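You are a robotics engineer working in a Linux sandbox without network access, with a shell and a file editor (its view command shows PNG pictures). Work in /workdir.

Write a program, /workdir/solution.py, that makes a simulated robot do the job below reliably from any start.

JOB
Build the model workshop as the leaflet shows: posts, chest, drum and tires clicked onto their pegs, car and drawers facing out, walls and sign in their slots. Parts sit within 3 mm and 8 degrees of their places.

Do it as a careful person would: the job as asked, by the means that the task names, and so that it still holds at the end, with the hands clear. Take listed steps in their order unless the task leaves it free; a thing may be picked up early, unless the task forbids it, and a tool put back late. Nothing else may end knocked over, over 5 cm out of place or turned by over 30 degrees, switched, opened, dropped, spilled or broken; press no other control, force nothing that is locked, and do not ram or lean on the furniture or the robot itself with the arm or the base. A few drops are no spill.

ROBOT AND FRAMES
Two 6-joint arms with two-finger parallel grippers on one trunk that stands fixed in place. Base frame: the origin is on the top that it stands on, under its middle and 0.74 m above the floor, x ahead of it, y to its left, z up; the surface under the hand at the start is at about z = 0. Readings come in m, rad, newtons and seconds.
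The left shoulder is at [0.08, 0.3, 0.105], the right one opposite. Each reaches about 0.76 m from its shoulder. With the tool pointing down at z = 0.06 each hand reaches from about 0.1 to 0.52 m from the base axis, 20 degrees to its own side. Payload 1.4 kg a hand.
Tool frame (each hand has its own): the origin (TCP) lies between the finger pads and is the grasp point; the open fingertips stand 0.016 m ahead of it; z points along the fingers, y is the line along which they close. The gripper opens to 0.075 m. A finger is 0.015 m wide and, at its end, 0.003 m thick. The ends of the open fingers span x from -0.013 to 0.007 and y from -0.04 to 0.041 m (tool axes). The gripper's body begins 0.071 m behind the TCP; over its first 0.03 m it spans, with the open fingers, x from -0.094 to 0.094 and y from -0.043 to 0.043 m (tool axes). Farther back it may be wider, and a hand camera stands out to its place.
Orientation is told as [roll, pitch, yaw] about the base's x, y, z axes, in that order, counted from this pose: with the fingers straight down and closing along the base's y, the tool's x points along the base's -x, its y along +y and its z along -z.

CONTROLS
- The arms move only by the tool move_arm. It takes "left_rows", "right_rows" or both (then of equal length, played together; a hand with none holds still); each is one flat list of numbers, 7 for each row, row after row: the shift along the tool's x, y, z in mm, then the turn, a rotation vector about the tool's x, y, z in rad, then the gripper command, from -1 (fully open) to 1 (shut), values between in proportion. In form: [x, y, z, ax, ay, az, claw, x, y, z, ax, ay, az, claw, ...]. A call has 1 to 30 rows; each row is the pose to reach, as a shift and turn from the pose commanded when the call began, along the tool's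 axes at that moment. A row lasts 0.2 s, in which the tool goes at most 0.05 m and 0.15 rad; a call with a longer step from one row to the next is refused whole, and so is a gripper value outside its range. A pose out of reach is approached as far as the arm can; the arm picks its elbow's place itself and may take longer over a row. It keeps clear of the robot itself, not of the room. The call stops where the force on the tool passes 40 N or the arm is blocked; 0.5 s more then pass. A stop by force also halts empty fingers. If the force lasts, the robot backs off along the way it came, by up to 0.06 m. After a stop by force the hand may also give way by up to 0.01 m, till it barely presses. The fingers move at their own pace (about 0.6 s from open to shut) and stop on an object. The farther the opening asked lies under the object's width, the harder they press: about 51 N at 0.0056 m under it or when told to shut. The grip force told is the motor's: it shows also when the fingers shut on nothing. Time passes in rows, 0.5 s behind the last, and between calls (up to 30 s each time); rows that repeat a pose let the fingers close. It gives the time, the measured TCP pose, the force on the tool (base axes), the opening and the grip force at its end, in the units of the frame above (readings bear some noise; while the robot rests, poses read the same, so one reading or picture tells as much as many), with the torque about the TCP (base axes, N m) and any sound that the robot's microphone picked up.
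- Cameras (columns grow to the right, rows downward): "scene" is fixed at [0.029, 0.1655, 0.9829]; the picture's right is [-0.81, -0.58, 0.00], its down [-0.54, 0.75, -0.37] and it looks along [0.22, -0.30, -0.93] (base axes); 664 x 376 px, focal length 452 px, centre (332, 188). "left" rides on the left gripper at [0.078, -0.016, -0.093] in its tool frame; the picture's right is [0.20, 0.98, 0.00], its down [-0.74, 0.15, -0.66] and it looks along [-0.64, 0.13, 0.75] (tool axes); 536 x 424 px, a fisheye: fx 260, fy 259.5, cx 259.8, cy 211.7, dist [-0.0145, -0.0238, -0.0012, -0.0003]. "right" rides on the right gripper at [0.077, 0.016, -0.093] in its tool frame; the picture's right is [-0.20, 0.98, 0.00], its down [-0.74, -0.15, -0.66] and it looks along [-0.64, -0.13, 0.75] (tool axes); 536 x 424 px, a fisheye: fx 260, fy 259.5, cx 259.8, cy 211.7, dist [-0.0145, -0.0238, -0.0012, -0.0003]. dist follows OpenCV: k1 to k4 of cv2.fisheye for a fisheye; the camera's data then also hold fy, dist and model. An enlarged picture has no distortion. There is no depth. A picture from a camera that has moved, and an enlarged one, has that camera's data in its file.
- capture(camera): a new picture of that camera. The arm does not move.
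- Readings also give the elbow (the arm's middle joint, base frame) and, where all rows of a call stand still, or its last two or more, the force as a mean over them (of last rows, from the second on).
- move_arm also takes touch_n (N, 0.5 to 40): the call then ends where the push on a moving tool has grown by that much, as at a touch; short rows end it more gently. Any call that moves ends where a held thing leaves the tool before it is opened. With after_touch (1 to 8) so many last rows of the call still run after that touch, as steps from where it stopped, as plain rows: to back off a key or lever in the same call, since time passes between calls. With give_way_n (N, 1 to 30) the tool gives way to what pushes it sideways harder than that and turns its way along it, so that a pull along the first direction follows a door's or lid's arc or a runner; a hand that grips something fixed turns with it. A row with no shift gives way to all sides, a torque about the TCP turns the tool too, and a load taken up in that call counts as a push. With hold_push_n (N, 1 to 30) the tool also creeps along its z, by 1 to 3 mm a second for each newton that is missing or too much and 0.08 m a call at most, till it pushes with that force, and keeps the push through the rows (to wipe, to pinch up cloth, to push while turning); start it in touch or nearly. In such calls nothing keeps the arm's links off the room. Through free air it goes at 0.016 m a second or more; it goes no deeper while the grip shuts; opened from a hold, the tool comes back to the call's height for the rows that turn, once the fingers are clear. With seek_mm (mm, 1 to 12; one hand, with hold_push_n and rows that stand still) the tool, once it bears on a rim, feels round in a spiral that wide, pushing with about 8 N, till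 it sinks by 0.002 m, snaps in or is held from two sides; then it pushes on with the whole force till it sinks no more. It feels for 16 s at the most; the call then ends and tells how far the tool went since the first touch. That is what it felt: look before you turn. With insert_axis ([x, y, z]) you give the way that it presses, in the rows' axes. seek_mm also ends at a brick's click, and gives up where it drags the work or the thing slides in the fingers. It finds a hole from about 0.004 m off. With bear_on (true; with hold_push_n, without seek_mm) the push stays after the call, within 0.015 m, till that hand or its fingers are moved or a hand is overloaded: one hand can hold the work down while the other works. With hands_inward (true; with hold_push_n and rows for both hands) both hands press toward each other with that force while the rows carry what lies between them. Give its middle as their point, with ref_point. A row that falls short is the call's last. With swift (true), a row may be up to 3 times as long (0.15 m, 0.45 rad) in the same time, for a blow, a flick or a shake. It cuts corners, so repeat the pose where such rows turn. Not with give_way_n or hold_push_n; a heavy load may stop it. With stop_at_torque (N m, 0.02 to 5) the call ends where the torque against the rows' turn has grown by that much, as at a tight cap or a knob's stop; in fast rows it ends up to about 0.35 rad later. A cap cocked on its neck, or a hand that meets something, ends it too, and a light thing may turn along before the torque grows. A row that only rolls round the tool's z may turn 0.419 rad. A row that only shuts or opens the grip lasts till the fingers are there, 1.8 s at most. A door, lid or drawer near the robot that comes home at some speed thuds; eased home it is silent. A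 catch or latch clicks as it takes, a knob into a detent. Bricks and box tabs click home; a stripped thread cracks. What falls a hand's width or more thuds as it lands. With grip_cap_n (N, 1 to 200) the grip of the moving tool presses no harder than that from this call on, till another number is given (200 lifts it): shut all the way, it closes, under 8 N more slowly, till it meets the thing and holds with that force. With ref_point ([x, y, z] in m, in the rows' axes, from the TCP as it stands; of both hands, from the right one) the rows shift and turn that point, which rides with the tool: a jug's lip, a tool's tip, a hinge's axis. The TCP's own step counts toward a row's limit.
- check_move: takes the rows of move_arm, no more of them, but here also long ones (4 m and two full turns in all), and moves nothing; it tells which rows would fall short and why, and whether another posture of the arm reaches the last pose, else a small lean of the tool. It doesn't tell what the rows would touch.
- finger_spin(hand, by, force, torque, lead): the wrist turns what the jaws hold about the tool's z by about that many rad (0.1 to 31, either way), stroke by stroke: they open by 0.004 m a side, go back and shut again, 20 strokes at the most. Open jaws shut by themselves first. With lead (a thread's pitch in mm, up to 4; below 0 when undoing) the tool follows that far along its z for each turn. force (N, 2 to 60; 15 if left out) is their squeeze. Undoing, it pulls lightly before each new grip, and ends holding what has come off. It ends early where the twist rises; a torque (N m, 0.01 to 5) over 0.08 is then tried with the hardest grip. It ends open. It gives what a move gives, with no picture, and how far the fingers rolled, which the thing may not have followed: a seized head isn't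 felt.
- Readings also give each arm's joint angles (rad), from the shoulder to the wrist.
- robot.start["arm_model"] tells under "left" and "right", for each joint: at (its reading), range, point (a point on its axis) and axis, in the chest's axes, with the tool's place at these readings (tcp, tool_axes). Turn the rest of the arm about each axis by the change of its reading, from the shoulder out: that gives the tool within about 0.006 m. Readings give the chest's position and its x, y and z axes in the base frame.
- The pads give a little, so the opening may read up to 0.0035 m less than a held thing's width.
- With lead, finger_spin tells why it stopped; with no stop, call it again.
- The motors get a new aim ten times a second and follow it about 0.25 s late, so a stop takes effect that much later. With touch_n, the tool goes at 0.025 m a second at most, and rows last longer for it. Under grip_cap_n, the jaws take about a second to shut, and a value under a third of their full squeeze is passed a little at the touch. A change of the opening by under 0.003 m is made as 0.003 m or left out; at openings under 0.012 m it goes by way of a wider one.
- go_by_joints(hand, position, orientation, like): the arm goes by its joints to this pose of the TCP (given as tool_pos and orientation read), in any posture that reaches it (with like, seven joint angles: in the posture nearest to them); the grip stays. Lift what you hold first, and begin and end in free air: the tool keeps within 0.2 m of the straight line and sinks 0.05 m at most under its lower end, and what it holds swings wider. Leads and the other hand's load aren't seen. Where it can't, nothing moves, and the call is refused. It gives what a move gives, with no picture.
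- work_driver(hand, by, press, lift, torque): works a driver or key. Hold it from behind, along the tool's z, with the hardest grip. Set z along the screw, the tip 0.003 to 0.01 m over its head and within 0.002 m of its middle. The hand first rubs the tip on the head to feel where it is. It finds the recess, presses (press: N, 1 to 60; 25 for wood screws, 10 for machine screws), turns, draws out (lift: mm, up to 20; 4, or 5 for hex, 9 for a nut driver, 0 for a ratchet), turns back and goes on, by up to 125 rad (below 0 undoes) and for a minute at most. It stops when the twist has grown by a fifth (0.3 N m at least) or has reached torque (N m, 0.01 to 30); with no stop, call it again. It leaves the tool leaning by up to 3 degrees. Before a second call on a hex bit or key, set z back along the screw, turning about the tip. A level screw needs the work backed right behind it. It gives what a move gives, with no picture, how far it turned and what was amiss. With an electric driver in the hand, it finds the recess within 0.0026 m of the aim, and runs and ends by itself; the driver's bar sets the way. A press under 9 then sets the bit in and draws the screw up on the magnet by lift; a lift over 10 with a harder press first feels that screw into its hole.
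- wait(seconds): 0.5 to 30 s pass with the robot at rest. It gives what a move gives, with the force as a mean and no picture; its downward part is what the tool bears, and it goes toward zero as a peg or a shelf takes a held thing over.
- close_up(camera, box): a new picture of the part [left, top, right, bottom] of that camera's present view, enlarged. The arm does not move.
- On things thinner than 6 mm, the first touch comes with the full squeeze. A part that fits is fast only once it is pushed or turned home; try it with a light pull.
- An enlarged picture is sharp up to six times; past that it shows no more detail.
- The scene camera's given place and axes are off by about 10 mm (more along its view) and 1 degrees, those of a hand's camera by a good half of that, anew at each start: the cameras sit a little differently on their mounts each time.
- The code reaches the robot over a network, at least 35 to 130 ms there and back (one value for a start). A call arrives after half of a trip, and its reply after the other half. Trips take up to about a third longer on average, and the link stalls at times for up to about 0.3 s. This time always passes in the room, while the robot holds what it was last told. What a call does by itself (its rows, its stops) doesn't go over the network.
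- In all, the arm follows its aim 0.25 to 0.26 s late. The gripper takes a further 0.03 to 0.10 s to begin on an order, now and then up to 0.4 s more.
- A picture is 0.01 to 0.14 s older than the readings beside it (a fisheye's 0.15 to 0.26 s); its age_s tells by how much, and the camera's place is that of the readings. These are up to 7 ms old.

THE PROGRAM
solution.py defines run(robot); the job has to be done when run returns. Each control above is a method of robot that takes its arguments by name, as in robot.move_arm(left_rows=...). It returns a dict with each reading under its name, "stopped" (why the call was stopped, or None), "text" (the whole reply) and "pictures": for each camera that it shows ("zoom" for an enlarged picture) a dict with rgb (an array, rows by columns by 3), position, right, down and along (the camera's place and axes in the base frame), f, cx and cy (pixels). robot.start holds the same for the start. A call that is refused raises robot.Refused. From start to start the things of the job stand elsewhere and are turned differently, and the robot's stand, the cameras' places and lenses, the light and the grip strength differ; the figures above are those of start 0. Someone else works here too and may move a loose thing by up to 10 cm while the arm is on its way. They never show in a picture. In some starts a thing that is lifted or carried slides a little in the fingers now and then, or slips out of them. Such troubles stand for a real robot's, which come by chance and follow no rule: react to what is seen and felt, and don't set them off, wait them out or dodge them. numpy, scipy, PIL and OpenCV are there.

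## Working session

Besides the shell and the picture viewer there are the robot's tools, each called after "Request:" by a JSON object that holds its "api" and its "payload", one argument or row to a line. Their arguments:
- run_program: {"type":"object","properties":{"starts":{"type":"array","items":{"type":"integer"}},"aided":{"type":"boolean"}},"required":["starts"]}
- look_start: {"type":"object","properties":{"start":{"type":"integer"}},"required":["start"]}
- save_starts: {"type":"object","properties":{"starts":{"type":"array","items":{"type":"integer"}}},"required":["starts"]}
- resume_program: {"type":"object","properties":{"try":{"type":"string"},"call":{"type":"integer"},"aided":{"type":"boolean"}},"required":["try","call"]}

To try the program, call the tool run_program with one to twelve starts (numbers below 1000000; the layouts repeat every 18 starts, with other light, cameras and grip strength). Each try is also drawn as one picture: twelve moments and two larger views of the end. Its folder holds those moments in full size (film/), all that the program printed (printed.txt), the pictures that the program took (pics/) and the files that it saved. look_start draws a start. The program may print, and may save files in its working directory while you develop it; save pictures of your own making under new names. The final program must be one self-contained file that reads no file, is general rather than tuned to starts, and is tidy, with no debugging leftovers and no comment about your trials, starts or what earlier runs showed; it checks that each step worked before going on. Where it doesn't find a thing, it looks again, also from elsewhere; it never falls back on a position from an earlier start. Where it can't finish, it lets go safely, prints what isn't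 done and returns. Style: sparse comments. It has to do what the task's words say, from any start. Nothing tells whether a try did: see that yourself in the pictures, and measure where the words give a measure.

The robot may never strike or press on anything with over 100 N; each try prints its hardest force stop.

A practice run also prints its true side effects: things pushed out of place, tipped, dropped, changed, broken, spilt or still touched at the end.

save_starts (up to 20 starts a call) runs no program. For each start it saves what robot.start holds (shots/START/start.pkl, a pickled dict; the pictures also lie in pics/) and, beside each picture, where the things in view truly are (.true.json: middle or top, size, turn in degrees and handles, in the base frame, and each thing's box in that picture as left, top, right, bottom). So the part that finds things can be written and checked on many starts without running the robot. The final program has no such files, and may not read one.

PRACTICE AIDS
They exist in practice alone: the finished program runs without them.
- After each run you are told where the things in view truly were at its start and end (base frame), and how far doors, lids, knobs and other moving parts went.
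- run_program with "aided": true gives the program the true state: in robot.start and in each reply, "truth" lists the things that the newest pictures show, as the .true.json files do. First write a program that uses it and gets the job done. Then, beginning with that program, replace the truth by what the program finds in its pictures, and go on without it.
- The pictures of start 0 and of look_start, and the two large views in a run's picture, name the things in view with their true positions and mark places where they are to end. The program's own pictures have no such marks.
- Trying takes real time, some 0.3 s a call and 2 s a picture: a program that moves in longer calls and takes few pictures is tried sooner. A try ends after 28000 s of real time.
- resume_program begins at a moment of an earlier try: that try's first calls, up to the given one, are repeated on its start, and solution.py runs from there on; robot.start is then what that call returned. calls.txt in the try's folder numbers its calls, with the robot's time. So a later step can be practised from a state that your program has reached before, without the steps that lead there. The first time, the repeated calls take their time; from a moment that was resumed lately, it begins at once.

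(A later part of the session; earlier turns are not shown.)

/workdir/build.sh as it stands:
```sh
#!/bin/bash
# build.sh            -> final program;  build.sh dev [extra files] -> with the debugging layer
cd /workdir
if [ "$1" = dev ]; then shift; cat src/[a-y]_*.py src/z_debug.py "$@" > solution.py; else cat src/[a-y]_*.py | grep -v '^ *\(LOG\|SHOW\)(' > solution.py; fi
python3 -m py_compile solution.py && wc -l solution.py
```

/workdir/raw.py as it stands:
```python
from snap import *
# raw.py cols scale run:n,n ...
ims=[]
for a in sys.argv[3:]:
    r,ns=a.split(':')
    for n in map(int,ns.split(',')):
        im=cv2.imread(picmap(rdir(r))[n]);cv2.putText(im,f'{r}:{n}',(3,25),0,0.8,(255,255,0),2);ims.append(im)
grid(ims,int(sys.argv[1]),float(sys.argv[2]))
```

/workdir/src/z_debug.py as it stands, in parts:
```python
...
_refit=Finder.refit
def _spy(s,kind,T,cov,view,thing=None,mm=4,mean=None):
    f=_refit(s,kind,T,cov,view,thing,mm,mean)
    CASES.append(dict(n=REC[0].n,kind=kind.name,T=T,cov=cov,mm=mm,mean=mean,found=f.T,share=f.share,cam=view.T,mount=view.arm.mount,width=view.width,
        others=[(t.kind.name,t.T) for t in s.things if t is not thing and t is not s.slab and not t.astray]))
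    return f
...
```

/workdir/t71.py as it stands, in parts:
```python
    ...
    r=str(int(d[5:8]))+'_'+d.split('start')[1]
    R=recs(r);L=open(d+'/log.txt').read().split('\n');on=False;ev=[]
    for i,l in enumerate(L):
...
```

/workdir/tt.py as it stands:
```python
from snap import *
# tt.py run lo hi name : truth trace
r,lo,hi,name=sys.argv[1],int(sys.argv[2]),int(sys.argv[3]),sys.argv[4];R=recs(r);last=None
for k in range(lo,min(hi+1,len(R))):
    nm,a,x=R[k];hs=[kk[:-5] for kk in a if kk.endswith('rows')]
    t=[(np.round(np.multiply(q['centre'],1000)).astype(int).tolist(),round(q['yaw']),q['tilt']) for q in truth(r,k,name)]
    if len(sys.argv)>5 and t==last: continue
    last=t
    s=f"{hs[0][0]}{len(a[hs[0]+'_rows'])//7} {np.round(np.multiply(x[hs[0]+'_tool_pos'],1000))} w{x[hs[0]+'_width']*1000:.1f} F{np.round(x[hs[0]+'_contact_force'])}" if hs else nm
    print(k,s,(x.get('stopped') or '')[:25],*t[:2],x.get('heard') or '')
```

Request:
{"api": "run_program", "payload": {
  "starts": [60,61,62,63,64,65,66,67,68,69,70,71],
  "aided": true
}}

```text
start 60: the program ran to its end; ended at 228 s after 98 calls; force stops 0; side effects: none; picture: runs/021_start60/film.png
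truly, at the start (base frame, m): workshop floor slab middle [0.288, 0.073, 0.013], turned -168.0 degrees; long brick wall middle [0.338, 0.402, 0.051], turned 1.0 degrees; notched brick wall middle [0.339, 0.357, 0.051], turned 1.0 degrees; notched brick wall middle [0.34, 0.312, 0.051], turned 1.0 degrees; workshop sign middle [0.341, 0.267, 0.021], turned 1.0 degrees; lift deck middle [0.32, -0.126, 0.009], turned -83.0 degrees; show coupe middle [0.3, -0.255, 0.015], turned -107.0 degrees; lift post middle [0.137, 0.197, 0.007], turned -17.0 degrees; lift post middle [0.461, 0.067, 0.009], turned -166.0 degrees; tool chest middle [0.208, -0.218, 0.01], turned 157.0 degrees; oil drum middle [0.386, -0.25, 0.01], turned -75.0 degrees; tire stack middle [0.454, -0.122, 0.013], turned 112.0 degrees; model workshop leaflet middle [0.59, 0.004, 0.133], turned -89.0 degrees; flat box leaflet middle [0.578, 0.449, 0.133], turned 91.0 degrees; dashboard middle [0.346, 0.51, 0.017], turned -89.0 degrees; push bar middle [0.431, 0.526, 0.01], turned -89.0 degrees
truly, at the end (base frame, m): workshop floor slab middle [0.288, 0.073, 0.013], turned -168.0 degrees; long brick wall middle [0.338, 0.402, 0.051], turned 1.0 degrees; notched brick wall middle [0.339, 0.357, 0.051], turned 1.0 degrees; notched brick wall middle [0.34, 0.312, 0.051], turned 1.0 degrees; workshop sign middle [0.341, 0.267, 0.021], turned 1.0 degrees; lift deck middle [0.32, -0.126, 0.009], turned -83.0 degrees; show coupe middle [0.3, -0.255, 0.015], turned -107.0 degrees; lift post middle [0.137, 0.197, 0.007], turned -17.0 degrees; lift post middle [0.461, 0.067, 0.009], turned -166.0 degrees; tool chest middle [0.208, -0.218, 0.01], turned 157.0 degrees; oil drum middle [0.386, -0.25, 0.01],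 turned -75.0 degrees; tire stack middle [0.454, -0.122, 0.013], turned 112.0 degrees; model workshop leaflet middle [0.59, 0.004, 0.133], turned -89.0 degrees; windshield middle [0.251, 0.503, 0.015], turned -89.0 degrees; dashboard middle [0.346, 0.51, 0.017], turned -89.0 degrees
tch_slab, arm, self.slab.middle)
    ~~~~~~~~~~~~^^^^^^^^^^^^^^^^^^^^^^^^^^^^^^^^^^^^^^^^
  File "solution.py", line 2363, in guarded
    return action(*arguments)
  File "solution.py", line 1844, in watch_slab
    if self.slab.blocks()[0].gap(place) < 0.1 and self.fit_slab(arm.view()).evidence < -70:
                                                  ~~~~~~~~~~~~~^^^^^^^^^^^^
  File "solution.py", line 1822, in fit_slab
    found = self.refit(SLAB, T, spread((3, 3, 2), (0.5, 0.5, 1.5)), view, self.slab, 6, mean, starts)
TypeError: _spy() takes from 5 to 8 positional arguments but 9 were given

start 61: the program ran to its end; ended at 219 s after 97 calls; force stops 0; side effects: none; picture: runs/021_start61/film.png
truly, at the start (base frame, m): workshop floor slab middle [0.326, 0.055, 0.013], turned 3.0 degrees; long brick wall middle [0.353, 0.374, 0.051], turned 2.0 degrees; notched brick wall middle [0.355, 0.329, 0.051], turned 2.0 degrees; notched brick wall middle [0.357, 0.284, 0.051], turned 2.0 degrees; workshop sign middle [0.359, 0.239, 0.021], turned 2.0 degrees; lift deck middle [0.399, -0.104, 0.009], turned -84.0 degrees; show coupe middle [0.389, -0.272, 0.016], turned -32.0 degrees; lift post middle [0.48, 0.081, 0.009], turned -10.0 degrees; lift post middle [0.289, -0.185, 0.009], turned -115.0 degrees; tool chest middle [0.22, -0.11, 0.009], turned -24.0 degrees; oil drum middle [0.477, -0.01, 0.01], turned 72.0 degrees; tire stack middle [0.294, -0.247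, 0.013], turned -48.0 degrees; dashboard middle [0.359, 0.481, 0.017], turned -88.0 degrees; flat box leaflet middle [0.593, 0.426, 0.133], turned 92.0 degrees; windshield middle [0.264, 0.473, 0.015], turned -88.0 degrees; push bar middle [0.443, 0.5, 0.01], turned -88.0 degrees
truly, at the end (base frame, m): workshop floor slab middle [0.326, 0.055, 0.013], turned 3.0 degrees; long brick wall middle [0.353, 0.374, 0.051], turned 2.0 degrees; notched brick wall middle [0.355, 0.329, 0.051], turned 2.0 degrees; notched brick wall middle [0.357, 0.284, 0.051], turned 2.0 degrees; workshop sign middle [0.359, 0.239, 0.021], turned 2.0 degrees; lift deck middle [0.399, -0.104, 0.009], turned -84.0 degrees; show coupe middle [0.389, -0.272, 0.016], turned -32.0 degrees; lift post middle [0.48, 0.081, 0.009], turned -10.0 degrees; lift post middle [0.289, -0.185, 0.009], turned -115.0 degrees; oil drum middle [0.477, -0.01, 0.01], turned 72.0 degrees; tire stack middle [0.294, -0.247, 0.013], turned -48.0 degrees; model workshop leaflet middle [0.613, -0.019, 0.133], turned -88.0 degrees; dashboard middle [0.359, 0.481, 0.017], turned -88.0 degrees
tch_slab, arm, self.slab.middle)
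    ~~~~~~~~~~~~^^^^^^^^^^^^^^^^^^^^^^^^^^^^^^^^^^^^^^^^
  File "solution.py", line 2363, in guarded
    return action(*arguments)
  File "solution.py", line 1844, in watch_slab
    if self.slab.blocks()[0].gap(place) < 0.1 and self.fit_slab(arm.view()).evidence < -70:
                                                  ~~~~~~~~~~~~~^^^^^^^^^^^^
  File "solution.py", line 1822, in fit_slab
    found = self.refit(SLAB, T, spread((3, 3, 2), (0.5, 0.5, 1.5)), view, self.slab, 6, mean, starts)
TypeError: _spy() takes from 5 to 8 positional arguments but 9 were given

start 62: the program ran to its end; ended at 242 s after 99 calls; force stops 0; side effects: none; picture: runs/021_start62/film.png
truly, at the start (base frame, m): workshop floor slab middle [0.286, -0.005, 0.013], turned 1.0 degrees; long brick wall middle [0.325, 0.271, 0.051], turned 4.0 degrees; notched brick wall middle [0.329, 0.226, 0.051], turned 4.0 degrees; notched brick wall middle [0.332, 0.181, 0.051], turned 4.0 degrees; workshop sign middle [0.336, 0.137, 0.021], turned 4.0 degrees; lift deck middle [0.399, -0.181, 0.009], turned -122.0 degrees; show coupe middle [0.433, -0.371, 0.015], turned 57.0 degrees; lift post middle [0.204, -0.138, 0.008], turned 164.0 degrees; lift post middle [0.268, -0.315, 0.009], turned 63.0 degrees; tool chest middle [0.272, -0.218, 0.01], turned -78.0 degrees; oil drum middle [0.348, -0.364, 0.01], turned 115.0 degrees; tire stack middle [0.274, -0.37, 0.013], turned -57.0 degrees; dashboard middle [0.327, 0.379, 0.017], turned -86.0 degrees; push bar middle [0.411, 0.4, 0.01], turned -86.0 degrees; flat box leaflet middle [0.563, 0.332, 0.133], turned 94.0 degrees; windshield middle [0.233, 0.367, 0.015], turned -86.0 degrees
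truly, at the end (base frame, m): workshop floor slab middle [0.218, 0.011, 0.013], turned 1.0 degrees; long brick wall middle [0.325, 0.271, 0.051], turned 4.0 degrees; notched brick wall middle [0.329, 0.226, 0.051], turned 4.0 degrees; notched brick wall middle [0.332, 0.181, 0.051], turned 4.0 degrees; workshop sign middle [0.336, 0.137, 0.021], turned 4.0 degrees; lift deck middle [0.399, -0.181, 0.009], turned -122.0 degrees; show coupe middle [0.433, -0.371, 0.015], turned 57.0 degrees; lift post middle [0.204, -0.138, 0.008], turned 164.0 degrees; lift post middle [0.268, -0.315, 0.009], turned 63.0 degrees; tool chest middle [0.272, -0.218, 0.01], turned -78.0 degrees; oil drum middle [0.348, -0.364, 0.01], turned 115.0 degrees; tire stack middle [0.274, -0.37, 0.013], turned -57.0 degrees; model workshop leaflet middle [0.599, -0.112, 0.133], turned -86.0 degrees; windshield middle [0.233, 0.367, 0.015], turned -86.0 degrees; dashboard middle [0.327, 0.379, 0.017], turned -86.0 degrees; push bar middle [0.411, 0.4, 0.01], turned -86.0 degrees
tch_slab, arm, self.slab.middle)
    ~~~~~~~~~~~~^^^^^^^^^^^^^^^^^^^^^^^^^^^^^^^^^^^^^^^^
  File "solution.py", line 2363, in guarded
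    return action(*arguments)
  File "solution.py", line 1844, in watch_slab
    if self.slab.blocks()[0].gap(place) < 0.1 and self.fit_slab(arm.view()).evidence < -70:
                                                  ~~~~~~~~~~~~~^^^^^^^^^^^^
  File "solution.py", line 1822, in fit_slab
    found = self.refit(SLAB, T, spread((3, 3, 2), (0.5, 0.5, 1.5)), view, self.slab, 6, mean, starts)
TypeError: _spy() takes from 5 to 8 positional arguments but 9 were given

start 63: the program ran to its end; ended at 217 s after 93 calls; force stops 0; side effects: none; picture: runs/021_start63/film.png
truly, at the start (base frame, m): workshop floor slab middle [0.293, 0.024, 0.013], turned -90.0 degrees; long brick wall middle [0.327, 0.334, 0.051], turned -1.0 degrees; notched brick wall middle [0.326, 0.289, 0.051], turned -1.0 degrees; notched brick wall middle [0.326, 0.244, 0.051], turned -1.0 degrees; workshop sign middle [0.334, 0.369, 0.016], turned -3.0 degrees; lift deck middle [0.307, -0.166, 0.009], turned -91.0 degrees; show coupe middle [0.327, -0.302, 0.015], turned 111.0 degrees; lift post middle [0.169, 0.155, 0.007], turned 32.0 degrees; lift post middle [0.416, -0.25, 0.009], turned 31.0 degrees; tool chest middle [0.393, -0.159, 0.016], turned -93.0 degrees; oil drum middle [0.434, -0.085, 0.01], turned -93.0 degrees; tire stack middle [0.162, -0.212, 0.012], turned 21.0 degrees; dashboard middle [0.339, 0.441, 0.017], turned -91.0 degrees; windshield middle [0.244, 0.438, 0.015], turned -91.0 degrees; push bar middle [0.424, 0.455, 0.01], turned -91.0 degrees; open cab middle [0.246, 0.528, 0.019], turned -91.0 degrees
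truly, at the end (base frame, m): workshop floor slab middle [0.293, 0.024, 0.013], turned -90.0 degrees; long brick wall middle [0.327, 0.334, 0.051], turned -1.0 degrees; notched brick wall middle [0.326, 0.289, 0.051], turned -1.0 degrees; notched brick wall middle [0.326, 0.244, 0.051], turned -1.0 degrees; workshop sign middle [0.334, 0.369, 0.016], turned -3.0 degrees; lift deck middle [0.307, -0.166, 0.009], turned -91.0 degrees; show coupe middle [0.327, -0.302, 0.015], turned 111.0 degrees; lift post middle [0.169, 0.155, 0.007], turned 32.0 degrees; lift post middle [0.416, -0.25, 0.009], turned 31.0 degrees; tool chest middle [0.393, -0.159, 0.016], turned -93.0 degrees; oil drum middle [0.434, -0.085, 0.01], turned -93.0 degrees; tire stack middle [0.162, -0.212, 0.012], turned 21.0 degrees; model workshop leaflet middle [0.564, -0.073, 0.133], turned -91.0 degrees; dashboard middle [0.339, 0.441, 0.017], turned -91.0 degrees; windshield middle [0.244, 0.438, 0.015], turned -91.0 degrees
tch_slab, arm, self.slab.middle)
    ~~~~~~~~~~~~^^^^^^^^^^^^^^^^^^^^^^^^^^^^^^^^^^^^^^^^
  File "solution.py", line 2363, in guarded
    return action(*arguments)
  File "solution.py", line 1844, in watch_slab
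    if self.slab.blocks()[0].gap(place) < 0.1 and self.fit_slab(arm.view()).evidence < -70:
                                                  ~~~~~~~~~~~~~^^^^^^^^^^^^
  File "solution.py", line 1822, in fit_slab
    found = self.refit(SLAB, T, spread((3, 3, 2), (0.5, 0.5, 1.5)), view, self.slab, 6, mean, starts)
TypeError: _spy() takes from 5 to 8 positional arguments but 9 were given

start 64: the program ran to its end; ended at 292 s after 134 calls; force stops 0; side effects: none; picture: runs/021_start64/film.png
truly, at the start (base frame, m): workshop floor slab middle [0.377, -0.055, 0.013], turned -92.0 degrees; long brick wall middle [0.415, 0.251, 0.051], turned -5.0 degrees; notched brick wall middle [0.411, 0.206, 0.051], turned -5.0 degrees; notched brick wall middle [0.407, 0.161, 0.051], turned -5.0 degrees; workshop sign middle [0.403, 0.116, 0.021], turned -5.0 degrees; lift deck middle [0.353, -0.277, 0.009], turned -84.0 degrees; show coupe middle [0.387, -0.386, 0.016], turned 171.0 degrees; lift post middle [0.25, 0.026, 0.009], turned 169.0 degrees; lift post middle [0.222, -0.253, 0.009], turned 145.0 degrees; tool chest middle [0.455, -0.318, 0.01], turned -22.0 degrees; oil drum middle [0.503, 0.049, 0.01], turned 14.0 degrees; tire stack middle [0.236, -0.336, 0.013], turned -172.0 degrees; dashboard middle [0.434, 0.357, 0.017], turned -95.0 degrees; windshield middle [0.339, 0.36, 0.015], turned -95.0 degrees; push bar middle [0.52, 0.365, 0.01], turned -95.0 degrees; open cab middle [0.347, 0.45, 0.019], turned -95.0 degrees
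truly, at the end (base frame, m): workshop floor slab middle [0.377, -0.055, 0.013], turned -92.0 degrees; long brick wall middle [0.415, 0.251, 0.051], turned -5.0 degrees; notched brick wall middle [0.411, 0.206, 0.051], turned -5.0 degrees; notched brick wall middle [0.407, 0.161, 0.051], turned -5.0 degrees; workshop sign middle [0.403, 0.116, 0.021], turned -5.0 degrees; lift deck middle [0.353, -0.277, 0.009], turned -84.0 degrees; show coupe middle [0.332, -0.375, 0.016], turned 171.0 degrees; lift post middle [0.25, 0.026, 0.009], turned 169.0 degrees; lift post middle [0.222, -0.253, 0.009], turned 145.0 degrees; tool chest middle [0.455, -0.318, 0.01], turned -22.0 degrees; oil drum middle [0.503, 0.049, 0.01], turned 14.0 degrees; tire stack middle [0.236, -0.336, 0.013], turned -172.0 degrees; model workshop leaflet middle [0.623, -0.171, 0.133], turned -95.0 degrees; dashboard middle [0.434, 0.357, 0.017], turned -95.0 degrees; flat box leaflet middle [0.659, 0.272, 0.133], turned 85.0 degrees
tch_slab, arm, self.slab.middle)
    ~~~~~~~~~~~~^^^^^^^^^^^^^^^^^^^^^^^^^^^^^^^^^^^^^^^^
  File "solution.py", line 2363, in guarded
    return action(*arguments)
  File "solution.py", line 1844, in watch_slab
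    if self.slab.blocks()[0].gap(place) < 0.1 and self.fit_slab(arm.view()).evidence < -70:
                                                  ~~~~~~~~~~~~~^^^^^^^^^^^^
  File "solution.py", line 1822, in fit_slab
    found = self.refit(SLAB, T, spread((3, 3, 2), (0.5, 0.5, 1.5)), view, self.slab, 6, mean, starts)
TypeError: _spy() takes from 5 to 8 positional arguments but 9 were given

start 65: the program ran to its end; ended at 219 s after 93 calls; force stops 0; side effects: none; picture: runs/021_start65/film.png
truly, at the start (base frame, m): workshop floor slab middle [0.279, -0.04, 0.013], turned -162.0 degrees; long brick wall middle [0.322, 0.258, 0.051], turned 6.0 degrees; notched brick wall middle [0.326, 0.213, 0.051], turned 6.0 degrees; notched brick wall middle [0.331, 0.169, 0.051], turned 6.0 degrees; workshop sign middle [0.335, 0.124, 0.021], turned 6.0 degrees; lift deck middle [0.374, -0.239, 0.009], turned -83.0 degrees; show coupe middle [0.339, -0.376, 0.016], turned 147.0 degrees; lift post middle [0.472, -0.271, 0.009], turned -61.0 degrees; lift post middle [0.224, -0.319, 0.007], turned 140.0 degrees; tool chest middle [0.445, 0.002, 0.01], turned 75.0 degrees; oil drum middle [0.266, -0.23, 0.01], turned -140.0 degrees; tire stack middle [0.289, -0.278, 0.013], turned 9.0 degrees; dashboard middle [0.321, 0.366, 0.017], turned -84.0 degrees; windshield middle [0.227, 0.352, 0.015], turned -84.0 degrees; push bar middle [0.404, 0.39, 0.01], turned -84.0 degrees; pickup bed middle [0.313, 0.451, 0.014], turned -84.0 degrees
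truly, at the end (base frame, m): workshop floor slab middle [0.279, -0.04, 0.013], turned -162.0 degrees; long brick wall middle [0.322, 0.258, 0.051], turned 6.0 degrees; notched brick wall middle [0.326, 0.213, 0.051], turned 6.0 degrees; notched brick wall middle [0.331, 0.169, 0.051], turned 6.0 degrees; workshop sign middle [0.335, 0.124, 0.021], turned 6.0 degrees; lift deck middle [0.374, -0.239, 0.009], turned -83.0 degrees; show coupe middle [0.339, -0.376, 0.016], turned 147.0 degrees; lift post middle [0.472, -0.271, 0.009], turned -61.0 degrees; lift post middle [0.224, -0.319, 0.007], turned 140.0 degrees; tool chest middle [0.445, 0.002, 0.01], turned 75.0 degrees; oil drum middle [0.266, -0.23, 0.01], turned -140.0 degrees; tire stack middle [0.289, -0.278, 0.013], turned 9.0 degrees; model workshop leaflet middle [0.605, -0.147, 0.133], turned -84.0 degrees; windshield middle [0.227, 0.352, 0.015], turned -84.0 degrees
tch_slab, arm, self.slab.middle)
    ~~~~~~~~~~~~^^^^^^^^^^^^^^^^^^^^^^^^^^^^^^^^^^^^^^^^
  File "solution.py", line 2363, in guarded
    return action(*arguments)
  File "solution.py", line 1844, in watch_slab
    if self.slab.blocks()[0].gap(place) < 0.1 and self.fit_slab(arm.view()).evidence < -70:
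                                                  ~~~~~~~~~~~~~^^^^^^^^^^^^
  File "solution.py", line 1822, in fit_slab
    found = self.refit(SLAB, T, spread((3, 3, 2), (0.5, 0.5, 1.5)), view, self.slab, 6, mean, starts)
TypeError: _spy() takes from 5 to 8 positional arguments but 9 were given

start 66: the program ran to its end; ended at 275 s after 122 calls; force stops 0; side effects: none; picture: runs/021_start66/film.png
truly, at the start (base frame, m): workshop floor slab middle [0.371, 0.051, 0.013], turned -85.0 degrees; long brick wall middle [0.343, 0.357, 0.051], turned 5.0 degrees; notched brick wall middle [0.347, 0.312, 0.051], turned 5.0 degrees; notched brick wall middle [0.351, 0.267, 0.051], turned 5.0 degrees; workshop sign middle [0.47, 0.121, 0.016], turned -86.0 degrees; lift deck middle [0.397, -0.172, 0.009], turned -62.0 degrees; show coupe middle [0.374, -0.299, 0.016], turned 176.0 degrees; lift post middle [0.239, -0.065, 0.009], turned -159.0 degrees; lift post middle [0.284, -0.166, 0.009], turned 173.0 degrees; tool chest middle [0.292, -0.24, 0.01], turned 42.0 degrees; oil drum middle [0.459, -0.282, 0.01], turned 106.0 degrees; tire stack middle [0.244, 0.122, 0.013], turned -37.0 degrees; dashboard middle [0.343, 0.465, 0.017], turned -85.0 degrees; push bar middle [0.426, 0.488, 0.01], turned -85.0 degrees; flat box leaflet middle [0.579, 0.421, 0.133], turned 95.0 degrees; windshield middle [0.249, 0.451, 0.015], turned -85.0 degrees
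truly, at the end (base frame, m): workshop floor slab middle [0.371, 0.051, 0.013], turned -85.0 degrees; long brick wall middle [0.343, 0.357, 0.051], turned 5.0 degrees; notched brick wall middle [0.347, 0.312, 0.051], turned 5.0 degrees; notched brick wall middle [0.351, 0.267, 0.051], turned 5.0 degrees; workshop sign middle [0.47, 0.121, 0.016], turned -86.0 degrees; lift deck middle [0.397, -0.172, 0.009], turned -62.0 degrees; show coupe middle [0.374, -0.299, 0.016], turned 176.0 degrees; lift post middle [0.239, -0.065, 0.009], turned -159.0 degrees; lift post middle [0.284, -0.166, 0.009], turned 173.0 degrees; tool chest middle [0.292, -0.24, 0.01], turned 42.0 degrees; oil drum middle [0.519, -0.349, 0.008], turned -174.0 degrees; tire stack middle [0.244, 0.122, 0.013], turned -37.0 degrees; model workshop leaflet middle [0.622, -0.022, 0.133], turned -85.0 degrees; dashboard middle [0.343, 0.465, 0.017], turned -85.0 degrees; windshield middle [0.249, 0.451, 0.015], turned -85.0 degrees; flat box leaflet middle [0.579, 0.421, 0.133], turned 95.0 degrees
tch_slab, arm, self.slab.middle)
    ~~~~~~~~~~~~^^^^^^^^^^^^^^^^^^^^^^^^^^^^^^^^^^^^^^^^
  File "solution.py", line 2363, in guarded
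    return action(*arguments)
  File "solution.py", line 1844, in watch_slab
    if self.slab.blocks()[0].gap(place) < 0.1 and self.fit_slab(arm.view()).evidence < -70:
                                                  ~~~~~~~~~~~~~^^^^^^^^^^^^
  File "solution.py", line 1822, in fit_slab
    found = self.refit(SLAB, T, spread((3, 3, 2), (0.5, 0.5, 1.5)), view, self.slab, 6, mean, starts)
TypeError: _spy() takes from 5 to 8 positional arguments but 9 were given

start 67: the program ran to its end; ended at 246 s after 105 calls; force stops 0; side effects: none; picture: runs/021_start67/film.png
truly, at the start (base frame, m): workshop floor slab middle [0.345, -0.034, 0.013], turned -92.0 degrees; long brick wall middle [0.379, 0.266, 0.051], turned 0.0 degrees; notched brick wall middle [0.379, 0.221, 0.051], turned 0.0 degrees; notched brick wall middle [0.379, 0.176, 0.051], turned 0.0 degrees; workshop sign middle [0.235, 0.097, 0.016], turned 90.0 degrees; lift deck middle [0.339, -0.228, 0.009], turned -84.0 degrees; show coupe middle [0.389, -0.381, 0.015], turned 90.0 degrees; lift post middle [0.319, -0.403, 0.007], turned -103.0 degrees; lift post middle [0.253, -0.353, 0.009], turned 1.0 degrees; tool chest middle [0.484, -0.208, 0.01], turned 65.0 degrees; oil drum middle [0.233, -0.262, 0.009], turned 48.0 degrees; tire stack middle [0.471, -0.266, 0.013], turned -4.0 degrees; dashboard middle [0.388, 0.373, 0.017], turned -90.0 degrees; push bar middle [0.473, 0.389, 0.01], turned -90.0 degrees; windshield middle [0.293, 0.368, 0.015], turned -90.0 degrees; pickup bed middle [0.388, 0.458, 0.014], turned -90.0 degrees
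truly, at the end (base frame, m): workshop floor slab middle [0.345, -0.034, 0.013], turned -92.0 degrees; long brick wall middle [0.379, 0.266, 0.051], turned 0.0 degrees; notched brick wall middle [0.379, 0.221, 0.051], turned 0.0 degrees; notched brick wall middle [0.379, 0.176, 0.051], turned 0.0 degrees; workshop sign middle [0.235, 0.097, 0.016], turned 90.0 degrees; lift deck middle [0.339, -0.228, 0.009], turned -84.0 degrees; show coupe middle [0.389, -0.381, 0.015], turned 90.0 degrees; lift post middle [0.319, -0.403, 0.007], turned -103.0 degrees; lift post middle [0.253, -0.353, 0.009], turned 1.0 degrees; tool chest middle [0.484, -0.208, 0.01], turned 65.0 degrees; oil drum middle [0.233, -0.262, 0.009], turned 48.0 degrees; tire stack middle [0.471, -0.266, 0.013], turned -4.0 degrees; model workshop leaflet middle [0.624, -0.136, 0.133], turned -90.0 degrees; dashboard middle [0.388, 0.373, 0.017], turned -90.0 degrees; push bar middle [0.473, 0.389, 0.01], turned -90.0 degrees; flat box leaflet middle [0.62, 0.309, 0.133], turned 90.0 degrees
tch_slab, arm, self.slab.middle)
    ~~~~~~~~~~~~^^^^^^^^^^^^^^^^^^^^^^^^^^^^^^^^^^^^^^^^
  File "solution.py", line 2363, in guarded
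    return action(*arguments)
  File "solution.py", line 1844, in watch_slab
    if self.slab.blocks()[0].gap(place) < 0.1 and self.fit_slab(arm.view()).evidence < -70:
                                                  ~~~~~~~~~~~~~^^^^^^^^^^^^
  File "solution.py", line 1822, in fit_slab
    found = self.refit(SLAB, T, spread((3, 3, 2), (0.5, 0.5, 1.5)), view, self.slab, 6, mean, starts)
TypeError: _spy() takes from 5 to 8 positional arguments but 9 were given

start 68: the program ran to its end; ended at 228 s after 98 calls; force stops 0; side effects: none; picture: runs/021_start68/film.png
truly, at the start (base frame, m): workshop floor slab middle [0.294, -0.041, 0.013], turned 176.0 degrees; long brick wall middle [0.383, 0.311, 0.051], turned -3.0 degrees; notched brick wall middle [0.381, 0.266, 0.051], turned -3.0 degrees; notched brick wall middle [0.379, 0.221, 0.051], turned -3.0 degrees; workshop sign middle [0.377, 0.176, 0.021], turned -3.0 degrees; lift deck middle [0.33, -0.201, 0.009], turned -97.0 degrees; show coupe middle [0.367, -0.34, 0.015], turned -116.0 degrees; lift post middle [0.229, -0.21, 0.009], turned 115.0 degrees; lift post middle [0.284, -0.337, 0.009], turned -123.0 degrees; tool chest middle [0.439, 0.099, 0.01], turned 174.0 degrees; oil drum middle [0.469, -0.286, 0.01], turned 92.0 degrees; tire stack middle [0.211, -0.304, 0.013], turned -100.0 degrees; dashboard middle [0.398, 0.417, 0.017], turned -93.0 degrees; windshield middle [0.303, 0.417, 0.015], turned -93.0 degrees; push bar middle [0.484, 0.428, 0.01], turned -93.0 degrees; pickup bed middle [0.402, 0.502, 0.014], turned -93.0 degrees
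truly, at the end (base frame, m): workshop floor slab middle [0.294, -0.041, 0.013], turned 176.0 degrees; long brick wall middle [0.383, 0.311, 0.051], turned -3.0 degrees; notched brick wall middle [0.381, 0.266, 0.051], turned -3.0 degrees; notched brick wall middle [0.379, 0.221, 0.051], turned -3.0 degrees; workshop sign middle [0.377, 0.176, 0.021], turned -3.0 degrees; lift deck middle [0.33, -0.201, 0.009], turned -97.0 degrees; show coupe middle [0.367, -0.34, 0.015], turned -116.0 degrees; lift post middle [0.229, -0.21, 0.009], turned 115.0 degrees; lift post middle [0.284, -0.337, 0.009], turned -123.0 degrees; tool chest middle [0.439, 0.099, 0.01], turned 174.0 degrees; oil drum middle [0.469, -0.286, 0.01], turned 92.0 degrees; tire stack middle [0.211, -0.304, 0.013], turned -100.0 degrees; model workshop leaflet middle [0.607, -0.103, 0.133], turned -93.0 degrees
tch_slab, arm, self.slab.middle)
    ~~~~~~~~~~~~^^^^^^^^^^^^^^^^^^^^^^^^^^^^^^^^^^^^^^^^
  File "solution.py", line 2363, in guarded
    return action(*arguments)
  File "solution.py", line 1844, in watch_slab
    if self.slab.blocks()[0].gap(place) < 0.1 and self.fit_slab(arm.view()).evidence < -70:
                                                  ~~~~~~~~~~~~~^^^^^^^^^^^^
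  File "solution.py", line 1822, in fit_slab
    found = self.refit(SLAB, T, spread((3, 3, 2), (0.5, 0.5, 1.5)), view, self.slab, 6, mean, starts)
TypeError: _spy() takes from 5 to 8 positional arguments but 9 were given

start 69: the program ran to its end; ended at 208 s after 91 calls; force stops 0; side effects: none; picture: runs/021_start69/film.png
truly, at the start (base frame, m): workshop floor slab middle [0.344, 0.097, 0.013], turned -89.0 degrees; long brick wall middle [0.346, 0.375, 0.051], turned 0.0 degrees; notched brick wall middle [0.346, 0.33, 0.051], turned 0.0 degrees; notched brick wall middle [0.346, 0.285, 0.051], turned 0.0 degrees; workshop sign middle [0.346, 0.24, 0.021], turned 0.0 degrees; lift deck middle [0.32, -0.157, 0.009], turned -84.0 degrees; show coupe middle [0.214, -0.061, 0.015], turned 178.0 degrees; lift post middle [0.136, -0.122, 0.007], turned 25.0 degrees; lift post middle [0.447, -0.172, 0.009], turned -2.0 degrees; tool chest middle [0.423, -0.091, 0.01], turned -137.0 degrees; oil drum middle [0.236, 0.019, 0.01], turned 93.0 degrees; tire stack middle [0.453, -0.033, 0.013], turned 173.0 degrees; dashboard middle [0.355, 0.482, 0.017], turned -90.0 degrees; flat box leaflet middle [0.587, 0.418, 0.133], turned 90.0 degrees; push bar middle [0.44, 0.498, 0.01], turned -90.0 degrees; windshield middle [0.26, 0.477, 0.015], turned -90.0 degrees
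truly, at the end (base frame, m): workshop floor slab middle [0.344, 0.097, 0.013], turned -89.0 degrees; long brick wall middle [0.346, 0.375, 0.051], turned 0.0 degrees; notched brick wall middle [0.346, 0.33, 0.051], turned 0.0 degrees; notched brick wall middle [0.346, 0.285, 0.051], turned 0.0 degrees; workshop sign middle [0.346, 0.24, 0.021], turned 0.0 degrees; lift deck middle [0.32, -0.157, 0.009], turned -84.0 degrees; show coupe middle [0.214, -0.061, 0.015], turned 178.0 degrees; lift post middle [0.136, -0.122, 0.007], turned 25.0 degrees; lift post middle [0.447, -0.172, 0.009], turned -2.0 degrees; tool chest middle [0.423, -0.091, 0.01], turned -137.0 degrees; oil drum middle [0.236, 0.019, 0.01], turned 93.0 degrees; tire stack middle [0.453, -0.033, 0.013], turned 173.0 degrees; model workshop leaflet middle [0.59, -0.027, 0.133], turned -90.0 degrees; dashboard middle [0.355, 0.482, 0.017], turned -90.0 degrees; windshield middle [0.26, 0.477, 0.015], turned -90.0 degrees; flat box leaflet middle [0.587, 0.418, 0.133], turned 90.0 degrees
tch_slab, arm, self.slab.middle)
    ~~~~~~~~~~~~^^^^^^^^^^^^^^^^^^^^^^^^^^^^^^^^^^^^^^^^
  File "solution.py", line 2363, in guarded
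    return action(*arguments)
  File "solution.py", line 1844, in watch_slab
    if self.slab.blocks()[0].gap(place) < 0.1 and self.fit_slab(arm.view()).evidence < -70:
                                                  ~~~~~~~~~~~~~^^^^^^^^^^^^
  File "solution.py", line 1822, in fit_slab
    found = self.refit(SLAB, T, spread((3, 3, 2), (0.5, 0.5, 1.5)), view, self.slab, 6, mean, starts)
TypeError: _spy() takes from 5 to 8 positional arguments but 9 were given

start 70: the program ran to its end; ended at 247 s after 99 calls; force stops 0; side effects: none; picture: runs/021_start70/film.png
truly, at the start (base frame, m): workshop floor slab middle [0.237, 0.041, 0.013], turned -3.0 degrees; long brick wall middle [0.397, 0.319, 0.051], turned -3.0 degrees; notched brick wall middle [0.395, 0.274, 0.051], turned -3.0 degrees; notched brick wall middle [0.393, 0.229, 0.051], turned -3.0 degrees; workshop sign middle [0.391, 0.184, 0.021], turned -3.0 degrees; lift deck middle [0.33, -0.231, 0.009], turned -95.0 degrees; show coupe middle [0.457, -0.34, 0.015], turned -65.0 degrees; lift post middle [0.18, -0.081, 0.007], turned 36.0 degrees; lift post middle [0.457, -0.13, 0.009], turned 135.0 degrees; tool chest middle [0.219, -0.203, 0.009], turned 101.0 degrees; oil drum middle [0.468, 0.131, 0.01], turned -165.0 degrees; tire stack middle [0.438, -0.019, 0.013], turned -47.0 degrees; dashboard middle [0.412, 0.426, 0.017], turned -93.0 degrees; windshield middle [0.317, 0.425, 0.015], turned -93.0 degrees; push bar middle [0.497, 0.437, 0.01], turned -93.0 degrees; pickup bed middle [0.416, 0.511, 0.014], turned -93.0 degrees
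truly, at the end (base frame, m): workshop floor slab middle [0.237, 0.041, 0.013], turned -3.0 degrees; long brick wall middle [0.397, 0.319, 0.051], turned -3.0 degrees; notched brick wall middle [0.395, 0.274, 0.051], turned -3.0 degrees; notched brick wall middle [0.393, 0.229, 0.051], turned -3.0 degrees; workshop sign middle [0.391, 0.184, 0.021], turned -3.0 degrees; lift deck middle [0.33, -0.231, 0.009], turned -95.0 degrees; show coupe middle [0.457, -0.34, 0.015], turned -65.0 degrees; lift post middle [0.457, -0.13, 0.009], turned 135.0 degrees; tool chest middle [0.219, -0.203, 0.009], turned 101.0 degrees; oil drum middle [0.468, 0.131, 0.01], turned -165.0 degrees; tire stack middle [0.438, -0.019, 0.013], turned -47.0 degrees; model workshop leaflet middle [0.622, -0.094, 0.133], turned -93.0 degrees; dashboard middle [0.412, 0.426, 0.017], turned -93.0 degrees
tch_slab, arm, self.slab.middle)
    ~~~~~~~~~~~~^^^^^^^^^^^^^^^^^^^^^^^^^^^^^^^^^^^^^^^^
  File "solution.py", line 2363, in guarded
    return action(*arguments)
  File "solution.py", line 1844, in watch_slab
    if self.slab.blocks()[0].gap(place) < 0.1 and self.fit_slab(arm.view()).evidence < -70:
                                                  ~~~~~~~~~~~~~^^^^^^^^^^^^
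  File "solution.py", line 1822, in fit_slab
    found = self.refit(SLAB, T, spread((3, 3, 2), (0.5, 0.5, 1.5)), view, self.slab, 6, mean, starts)
TypeError: _spy() takes from 5 to 8 positional arguments but 9 were given

start 71: the program ran to its end; ended at 271 s after 119 calls; force stops 0; side effects: none; picture: runs/021_start71/film.png
truly, at the start (base frame, m): workshop floor slab middle [0.297, 0.073, 0.013], turned -179.0 degrees; long brick wall middle [0.334, 0.324, 0.051], turned 4.0 degrees; notched brick wall middle [0.337, 0.279, 0.051], turned 4.0 degrees; notched brick wall middle [0.341, 0.234, 0.051], turned 4.0 degrees; workshop sign middle [0.344, 0.189, 0.021], turned 4.0 degrees; lift deck middle [0.327, -0.183, 0.009], turned -96.0 degrees; show coupe middle [0.394, -0.328, 0.015], turned 54.0 degrees; lift post middle [0.241, -0.062, 0.009], turned -135.0 degrees; lift post middle [0.292, -0.094, 0.009], turned 15.0 degrees; tool chest middle [0.473, 0.023, 0.01], turned 107.0 degrees; oil drum middle [0.231, -0.215, 0.01], turned 176.0 degrees; tire stack middle [0.464, -0.19, 0.013], turned -160.0 degrees; dashboard middle [0.336, 0.431, 0.017], turned -86.0 degrees; push bar middle [0.42, 0.452, 0.01], turned -86.0 degrees; flat box leaflet middle [0.572, 0.383, 0.133], turned 94.0 degrees; windshield middle [0.242, 0.42, 0.015], turned -86.0 degrees
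truly, at the end (base frame, m): workshop floor slab middle [0.297, 0.073, 0.013], turned -179.0 degrees; long brick wall middle [0.334, 0.324, 0.051], turned 4.0 degrees; notched brick wall middle [0.337, 0.279, 0.051], turned 4.0 degrees; notched brick wall middle [0.341, 0.234, 0.051], turned 4.0 degrees; workshop sign middle [0.344, 0.189, 0.021], turned 4.0 degrees; lift deck middle [0.327, -0.183, 0.009], turned -96.0 degrees; show coupe middle [0.394, -0.328, 0.015], turned 54.0 degrees; lift post middle [0.241, -0.062, 0.009], turned -135.0 degrees; lift post middle [0.292, -0.094, 0.009], turned 15.0 degrees; tool chest middle [0.473, 0.023, 0.01], turned 107.0 degrees; oil drum middle [0.241, -0.313, 0.01], turned -84.0 degrees; tire stack middle [0.464, -0.19, 0.013], turned -160.0 degrees; model workshop leaflet middle [0.606, -0.061, 0.133], turned -86.0 degrees; push bar middle [0.42, 0.452, 0.01], turned -86.0 degrees; flat box leaflet middle [0.572, 0.383, 0.133], turned 94.0 degrees; open cab middle [0.236, 0.509, 0.019], turned -86.0 degrees
tch_slab, arm, self.slab.middle)
    ~~~~~~~~~~~~^^^^^^^^^^^^^^^^^^^^^^^^^^^^^^^^^^^^^^^^
  File "solution.py", line 2363, in guarded
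    return action(*arguments)
  File "solution.py", line 1844, in watch_slab
    if self.slab.blocks()[0].gap(place) < 0.1 and self.fit_slab(arm.view()).evidence < -70:
                                                  ~~~~~~~~~~~~~^^^^^^^^^^^^
  File "solution.py", line 1822, in fit_slab
    found = self.refit(SLAB, T, spread((3, 3, 2), (0.5, 0.5, 1.5)), view, self.slab, 6, mean, starts)
TypeError: _spy() takes from 5 to 8 positional arguments but 9 were given
```

```bash
cd /workdir && sed -i 's/def _spy(s,kind,T,cov,view,thing=None,mm=4,mean=None):/def _spy(s,kind,T,cov,view,thing=None,mm=4,mean=None,starts=()):/; s/f=_refit(s,kind,T,cov,view,thing,mm,mean)/f=_refit(s,kind,T,cov,view,thing,mm,mean,starts)/' src/z_debug.py && ./build.sh dev && cat replay.py | head -20; grep -c . runs/0{14,15,16,17,18,19,20}*/log.txt 2>/dev/null | wc -l; grep -H "slipped" runs/0{1[2-9],20}*/log.txt | sed -E 's/runs\///; s/\/log.txt//; s/TROUBLE the//; s/slipped.*//' | tr '\n' ';'; python3 -m pyflakes --version
```

```text
2619 solution.py
import sys,os,pickle,glob
import rep
a,b=sys.argv[1].split('_');d=f'/workdir/runs/{a.zfill(3)}_start{b}'
src=open(sys.argv[2] if len(sys.argv)>2 else '/workdir/solution.py').read()
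G={'__name__':'sol'};exec(compile(src,'solution.py','exec'),G)
try: G['run'](rep.Replay(d))
except rep.End: print('end of record')
pickle.dump(G['CASES'],open(d+'/cases.pkl','wb')) if not os.path.exists(d+'/cases.pkl') else 0
51
016_start0:[170 349s]  post ;016_start6:[280 496s]  car ;018_start11:[656 1102s]  long wall ;018_start13:[386 671s]  chest ;018_start6:[467 772s]  long wall ;019_start18:[291 530s]  chest ;019_start29:[205 430s]  post ;019_start31:[365 586s]  drum ;019_start32:[123 275s]  post ;020_start53:[629 941s]  long wall ;020_start53:[976 1631s]  side wall ;020_start55:[504 849s]  long wall ;
python3.13: No module named pyflakes
```

```bash
cd /workdir && ./py tt.py 20_53 624 632 "long brick"; ./py tt.py 18_6 463 470 "long brick"; ./py tt.py 20_55 501 506 "long brick"; ./py tt.py 19_44 537 543 notched
```

```text
624 l3 [334. 323. 100.] w14.2 F[2. 1. 0.]  ([334, 324, 51], 4, 0) 
625 l5 [335. 322.  74.] w14.2 F[-0.  0.  1.]  ([334, 324, 51], 4, 0) 
626 l2 [334. 322.  70.] w14.2 F[-1. -1.  1.]  ([334, 324, 51], 4, 0) 
627 l5 [334. 322.  70.] w4.3 F[-2.  0. -0.]  ([334, 324, 51], 4, 0) 
628 l6 [336. 322. 106.] w4.3 F[-1. -0. -2.]  ([336, 324, 87], 4, 0) 
629 l22 [319. 240. 269.] w0.0 F[ 1. -0. -1.] stopped in row 9 (left ha ([325, 279, 60], 4, 6) thud
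630 l16 [300. 169. 160.] w0.0 F[ 2. -0.  0.]  ([334, 280, 60], 4, 7) 
631 close_up  ([334, 280, 60], 4, 7) 
632 l16 [256. 232. 106.] w33.9 F[-0.  0.  1.]  ([337, 281, 60], 4, 8) 
463 l2 [339. 404.  87.] w14.2 F[-2. -1. -1.]  ([338, 402, 51], 1, 0) 
464 l2 [339. 402.  87.] w14.2 F[-0.  0. -1.]  ([338, 402, 51], 1, 0) 
465 l5 [339. 402.  87.] w4.3 F[1. 1. 0.]  ([338, 402, 51], 1, 1) 
466 l6 [340. 402. 122.] w4.3 F[ 0.  1. -2.]  ([338, 401, 86], 1, 1) 
467 l25 [318. 340. 276.] w0.0 F[-0.  0. -1.] stopped in row 8 (left ha ([338, 381, 51], 1, 31) thud
468 l8 [302. 340. 160.] w0.0 F[3. 1. 3.]  ([338, 381, 51], 1, 31) 
469 close_up  ([338, 381, 51], 1, 31) 
470 l9 [340. 315. 125.] w34.0 F[-3.  1. -1.]  ([338, 381, 51], 1, 31) 
501 l2 [339. 296.  73.] w14.1 F[0. 0. 0.]  ([339, 296, 51], -4, 0) 
502 l5 [339. 296.  73.] w4.2 F[-3. -0.  1.]  ([339, 296, 51], -4, 0) 
503 l6 [341. 296. 108.] w4.2 F[-1. -1. -2.]  ([340, 296, 87], -4, 0) 
504 l26 [330. 278. 263.] w0.0 F[ 0.  0. -1.] stopped in row 8 (left ha ([352, 291, 51], -4, 5) thud
505 l16 [321. 333. 162.] w0.0 F[1. 0. 2.]  ([345, 292, 51], -4, 5) 
506 close_up  ([345, 292, 51], -4, 5) 
537 r3 [330. 181.  73.] w14.1 F[ 0.  2. -1.]  ([332, 236, 18], 4, 90) ([176, -6, 53], 91, 0) 
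538 r5 [329. 181.  73.] w0.0 F[ 1.  1. -2.]  ([332, 236, 18], 4, 90) ([176, -6, 53], 91, 0) 
539 r4 [329. 181.  73.] w13.9 F[2. 4. 0.]  ([332, 236, 18], 4, 90) ([176, -6, 53], 91, 0) 
540 r25 [ 219. -389.  212.] w13.9 F[ 1. -0.  2.]  ([332, 236, 18], 4, 90) ([176, -6, 53], 91, 0) 
541 l18 [273. 149. 168.] w34.0 F[1. 0. 1.]  ([332, 236, 18], 4, 90) ([176, -6, 53], 91, 0) 
542 close_up  ([332, 236, 18], 4, 90) ([176, -6, 53], 91, 0) 
543 l18 [218. 387. 213.] w34.0 F[1. 0. 1.]  ([332, 236, 18], 4, 90) ([176, -6, 53], 91, 0) 
```

```bash
cd /workdir && ./py tt.py 18_11 655 658 "long brick"; grep -n "capture\|close_up" runs/020_start53/calls.txt | awk -F: '$1>628 && $1<670' | awk '{printf "%s ", $1}' ; ./py raw.py 3 0.7 20_53:631,633 18_6:469,471 19_44:542 18_11:658
```

```text
655 l5 [272. 251.  84.] w4.2 F[1. 0. 0.]  ([322, 258, 51], 6, 0) 
656 l6 [273. 250. 122.] w0.0 F[-0.  1. -4.] stopped in row 6 (left ha ([312, 257, 51], 6, 0) 
657 l22 [314. 312. 152.] w0.0 F[-2. -0. -1.]  ([312, 257, 51], 6, 0) 
658 close_up  ([312, 257, 51], 6, 0) 
631:631 633:633 634:634 645:645 647:647 648:648 655:655 656:656 657:657 660:660 661:661 662:662 663:663 666:666 667:667 668:668 
```

View /workdir/v/a.png

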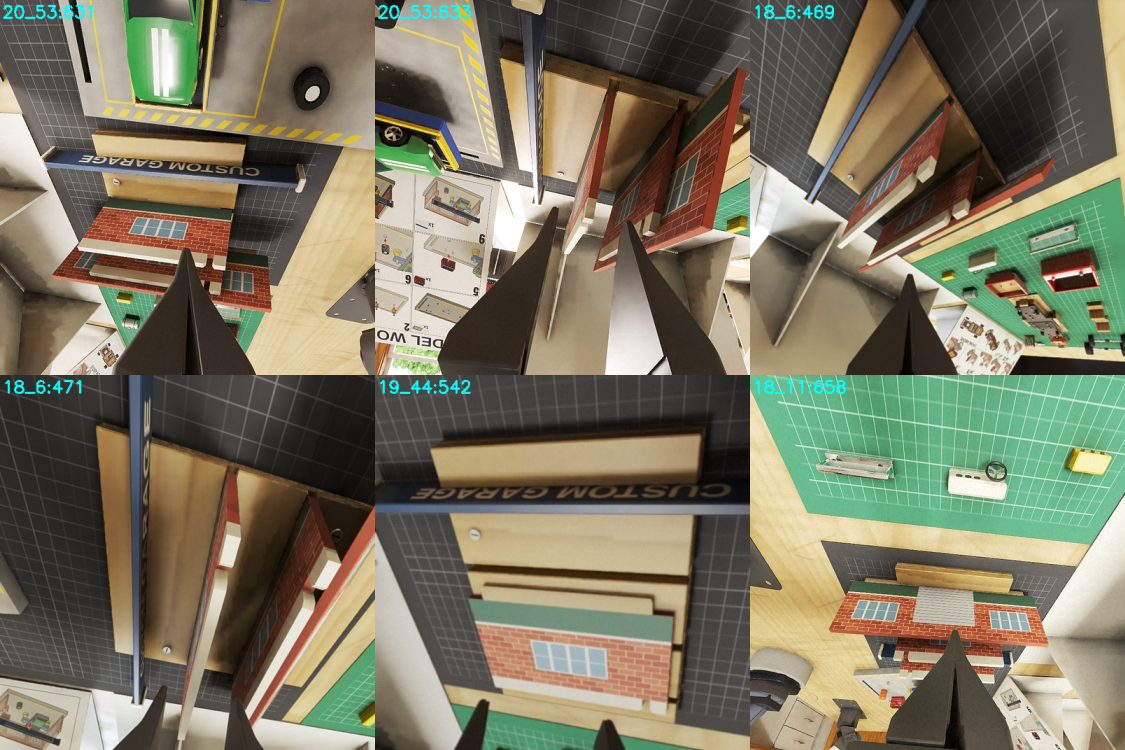

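```bash
cd /workdir && cat mksnap.py; ls exp; sed -n '/^def route/,$p' src/b_arm.py
```

```text
import sys,io,contextlib
from rep import *
import dev
exec(open('/workdir/src/z_debug.py').read(),dev.__dict__)
for d in sys.argv[1:]:
    dev.SNAPS.clear()
    with contextlib.redirect_stdout(io.StringIO()) as o:
        try: dev.run(Replay(d))
        except End: pass
    print(d,len(dev.SNAPS),max(dev.SNAPS),o.getvalue()[-80:]);pickle.dump(dev.SNAPS,open(d+'/snaps.pkl','wb'))
base.py
e1.py
e2.py
e3.py
e4.py
e5.py
kin.py
view.py
x1.py
x2.py
x3.py
x4.py
x5.py
def route(start, goal, gaps, margin, rng):
    """Joint waypoints that keep the margin, or less of it near the ends; None if none are found."""
    ends = np.array([start, goal])
    slack = gaps(ends) - 1.5 * MM

    def free(a, b):
        Q = between(a, b)
        need = np.minimum(margin, (slack + 0.03 * np.maximum(norm(Q[:, None] - ends) - 0.1, 0)).min(1))
        return all((gaps(Q[k::3]) >= need[k::3]).all() for k in range(min(3, len(Q))))

    def shorten(path):
        kept = [0]
        while kept[-1] < len(path) - 1:
            i = kept[-1]
            kept.append(next(j for j in range(len(path) - 1, i, -1) if j == i + 1 or free(path[i], path[j])))
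        return [path[i] for i in kept]

    if free(start, goal):
        return [start, goal]
    for back, up in ((0.1, 0), (0.2, 0), (0.15, 0.15), (0.35, 0), (0.3, 0.3), (0.55, 0.1)):
        a, b = np.clip(ends - [0, back, up, -up, 0, 0], Q_LOW, Q_HIGH - 0.05)
        if free(start, a) and free(b, goal) and free(a, b):
            return shorten([start, a, b, goal])
    trees = [([start], [0]), ([goal], [0])]
    lo, hi = np.maximum(ends.min(0) - 0.8, Q_LOW + 0.05), np.minimum(ends.max(0) + 0.8, Q_HIGH - 0.05)
    for k in range(700):
        target, tips = rng.uniform(lo, hi), []
        for nodes, parents in trees[::1 if k % 2 else -1]:
            i = norm(np.array(nodes) - target).argmin()
            if not tips:
                target = nodes[i] + unit(target - nodes[i]) * rng.uniform(0.1, 0.7)
            if not free(nodes[i], target):
                break
            nodes.append(target)
            parents.append(i)
            tips.append(i)
        if len(tips) == 2:
            halves = []
            for nodes, parents in trees:
                line = [len(nodes) - 1]
                while line[-1]:
                    line.append(parents[line[-1]])
                halves.append([nodes[i] for i in line])
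            return shorten(halves[0][::-1] + halves[1][1:])
    return None
```

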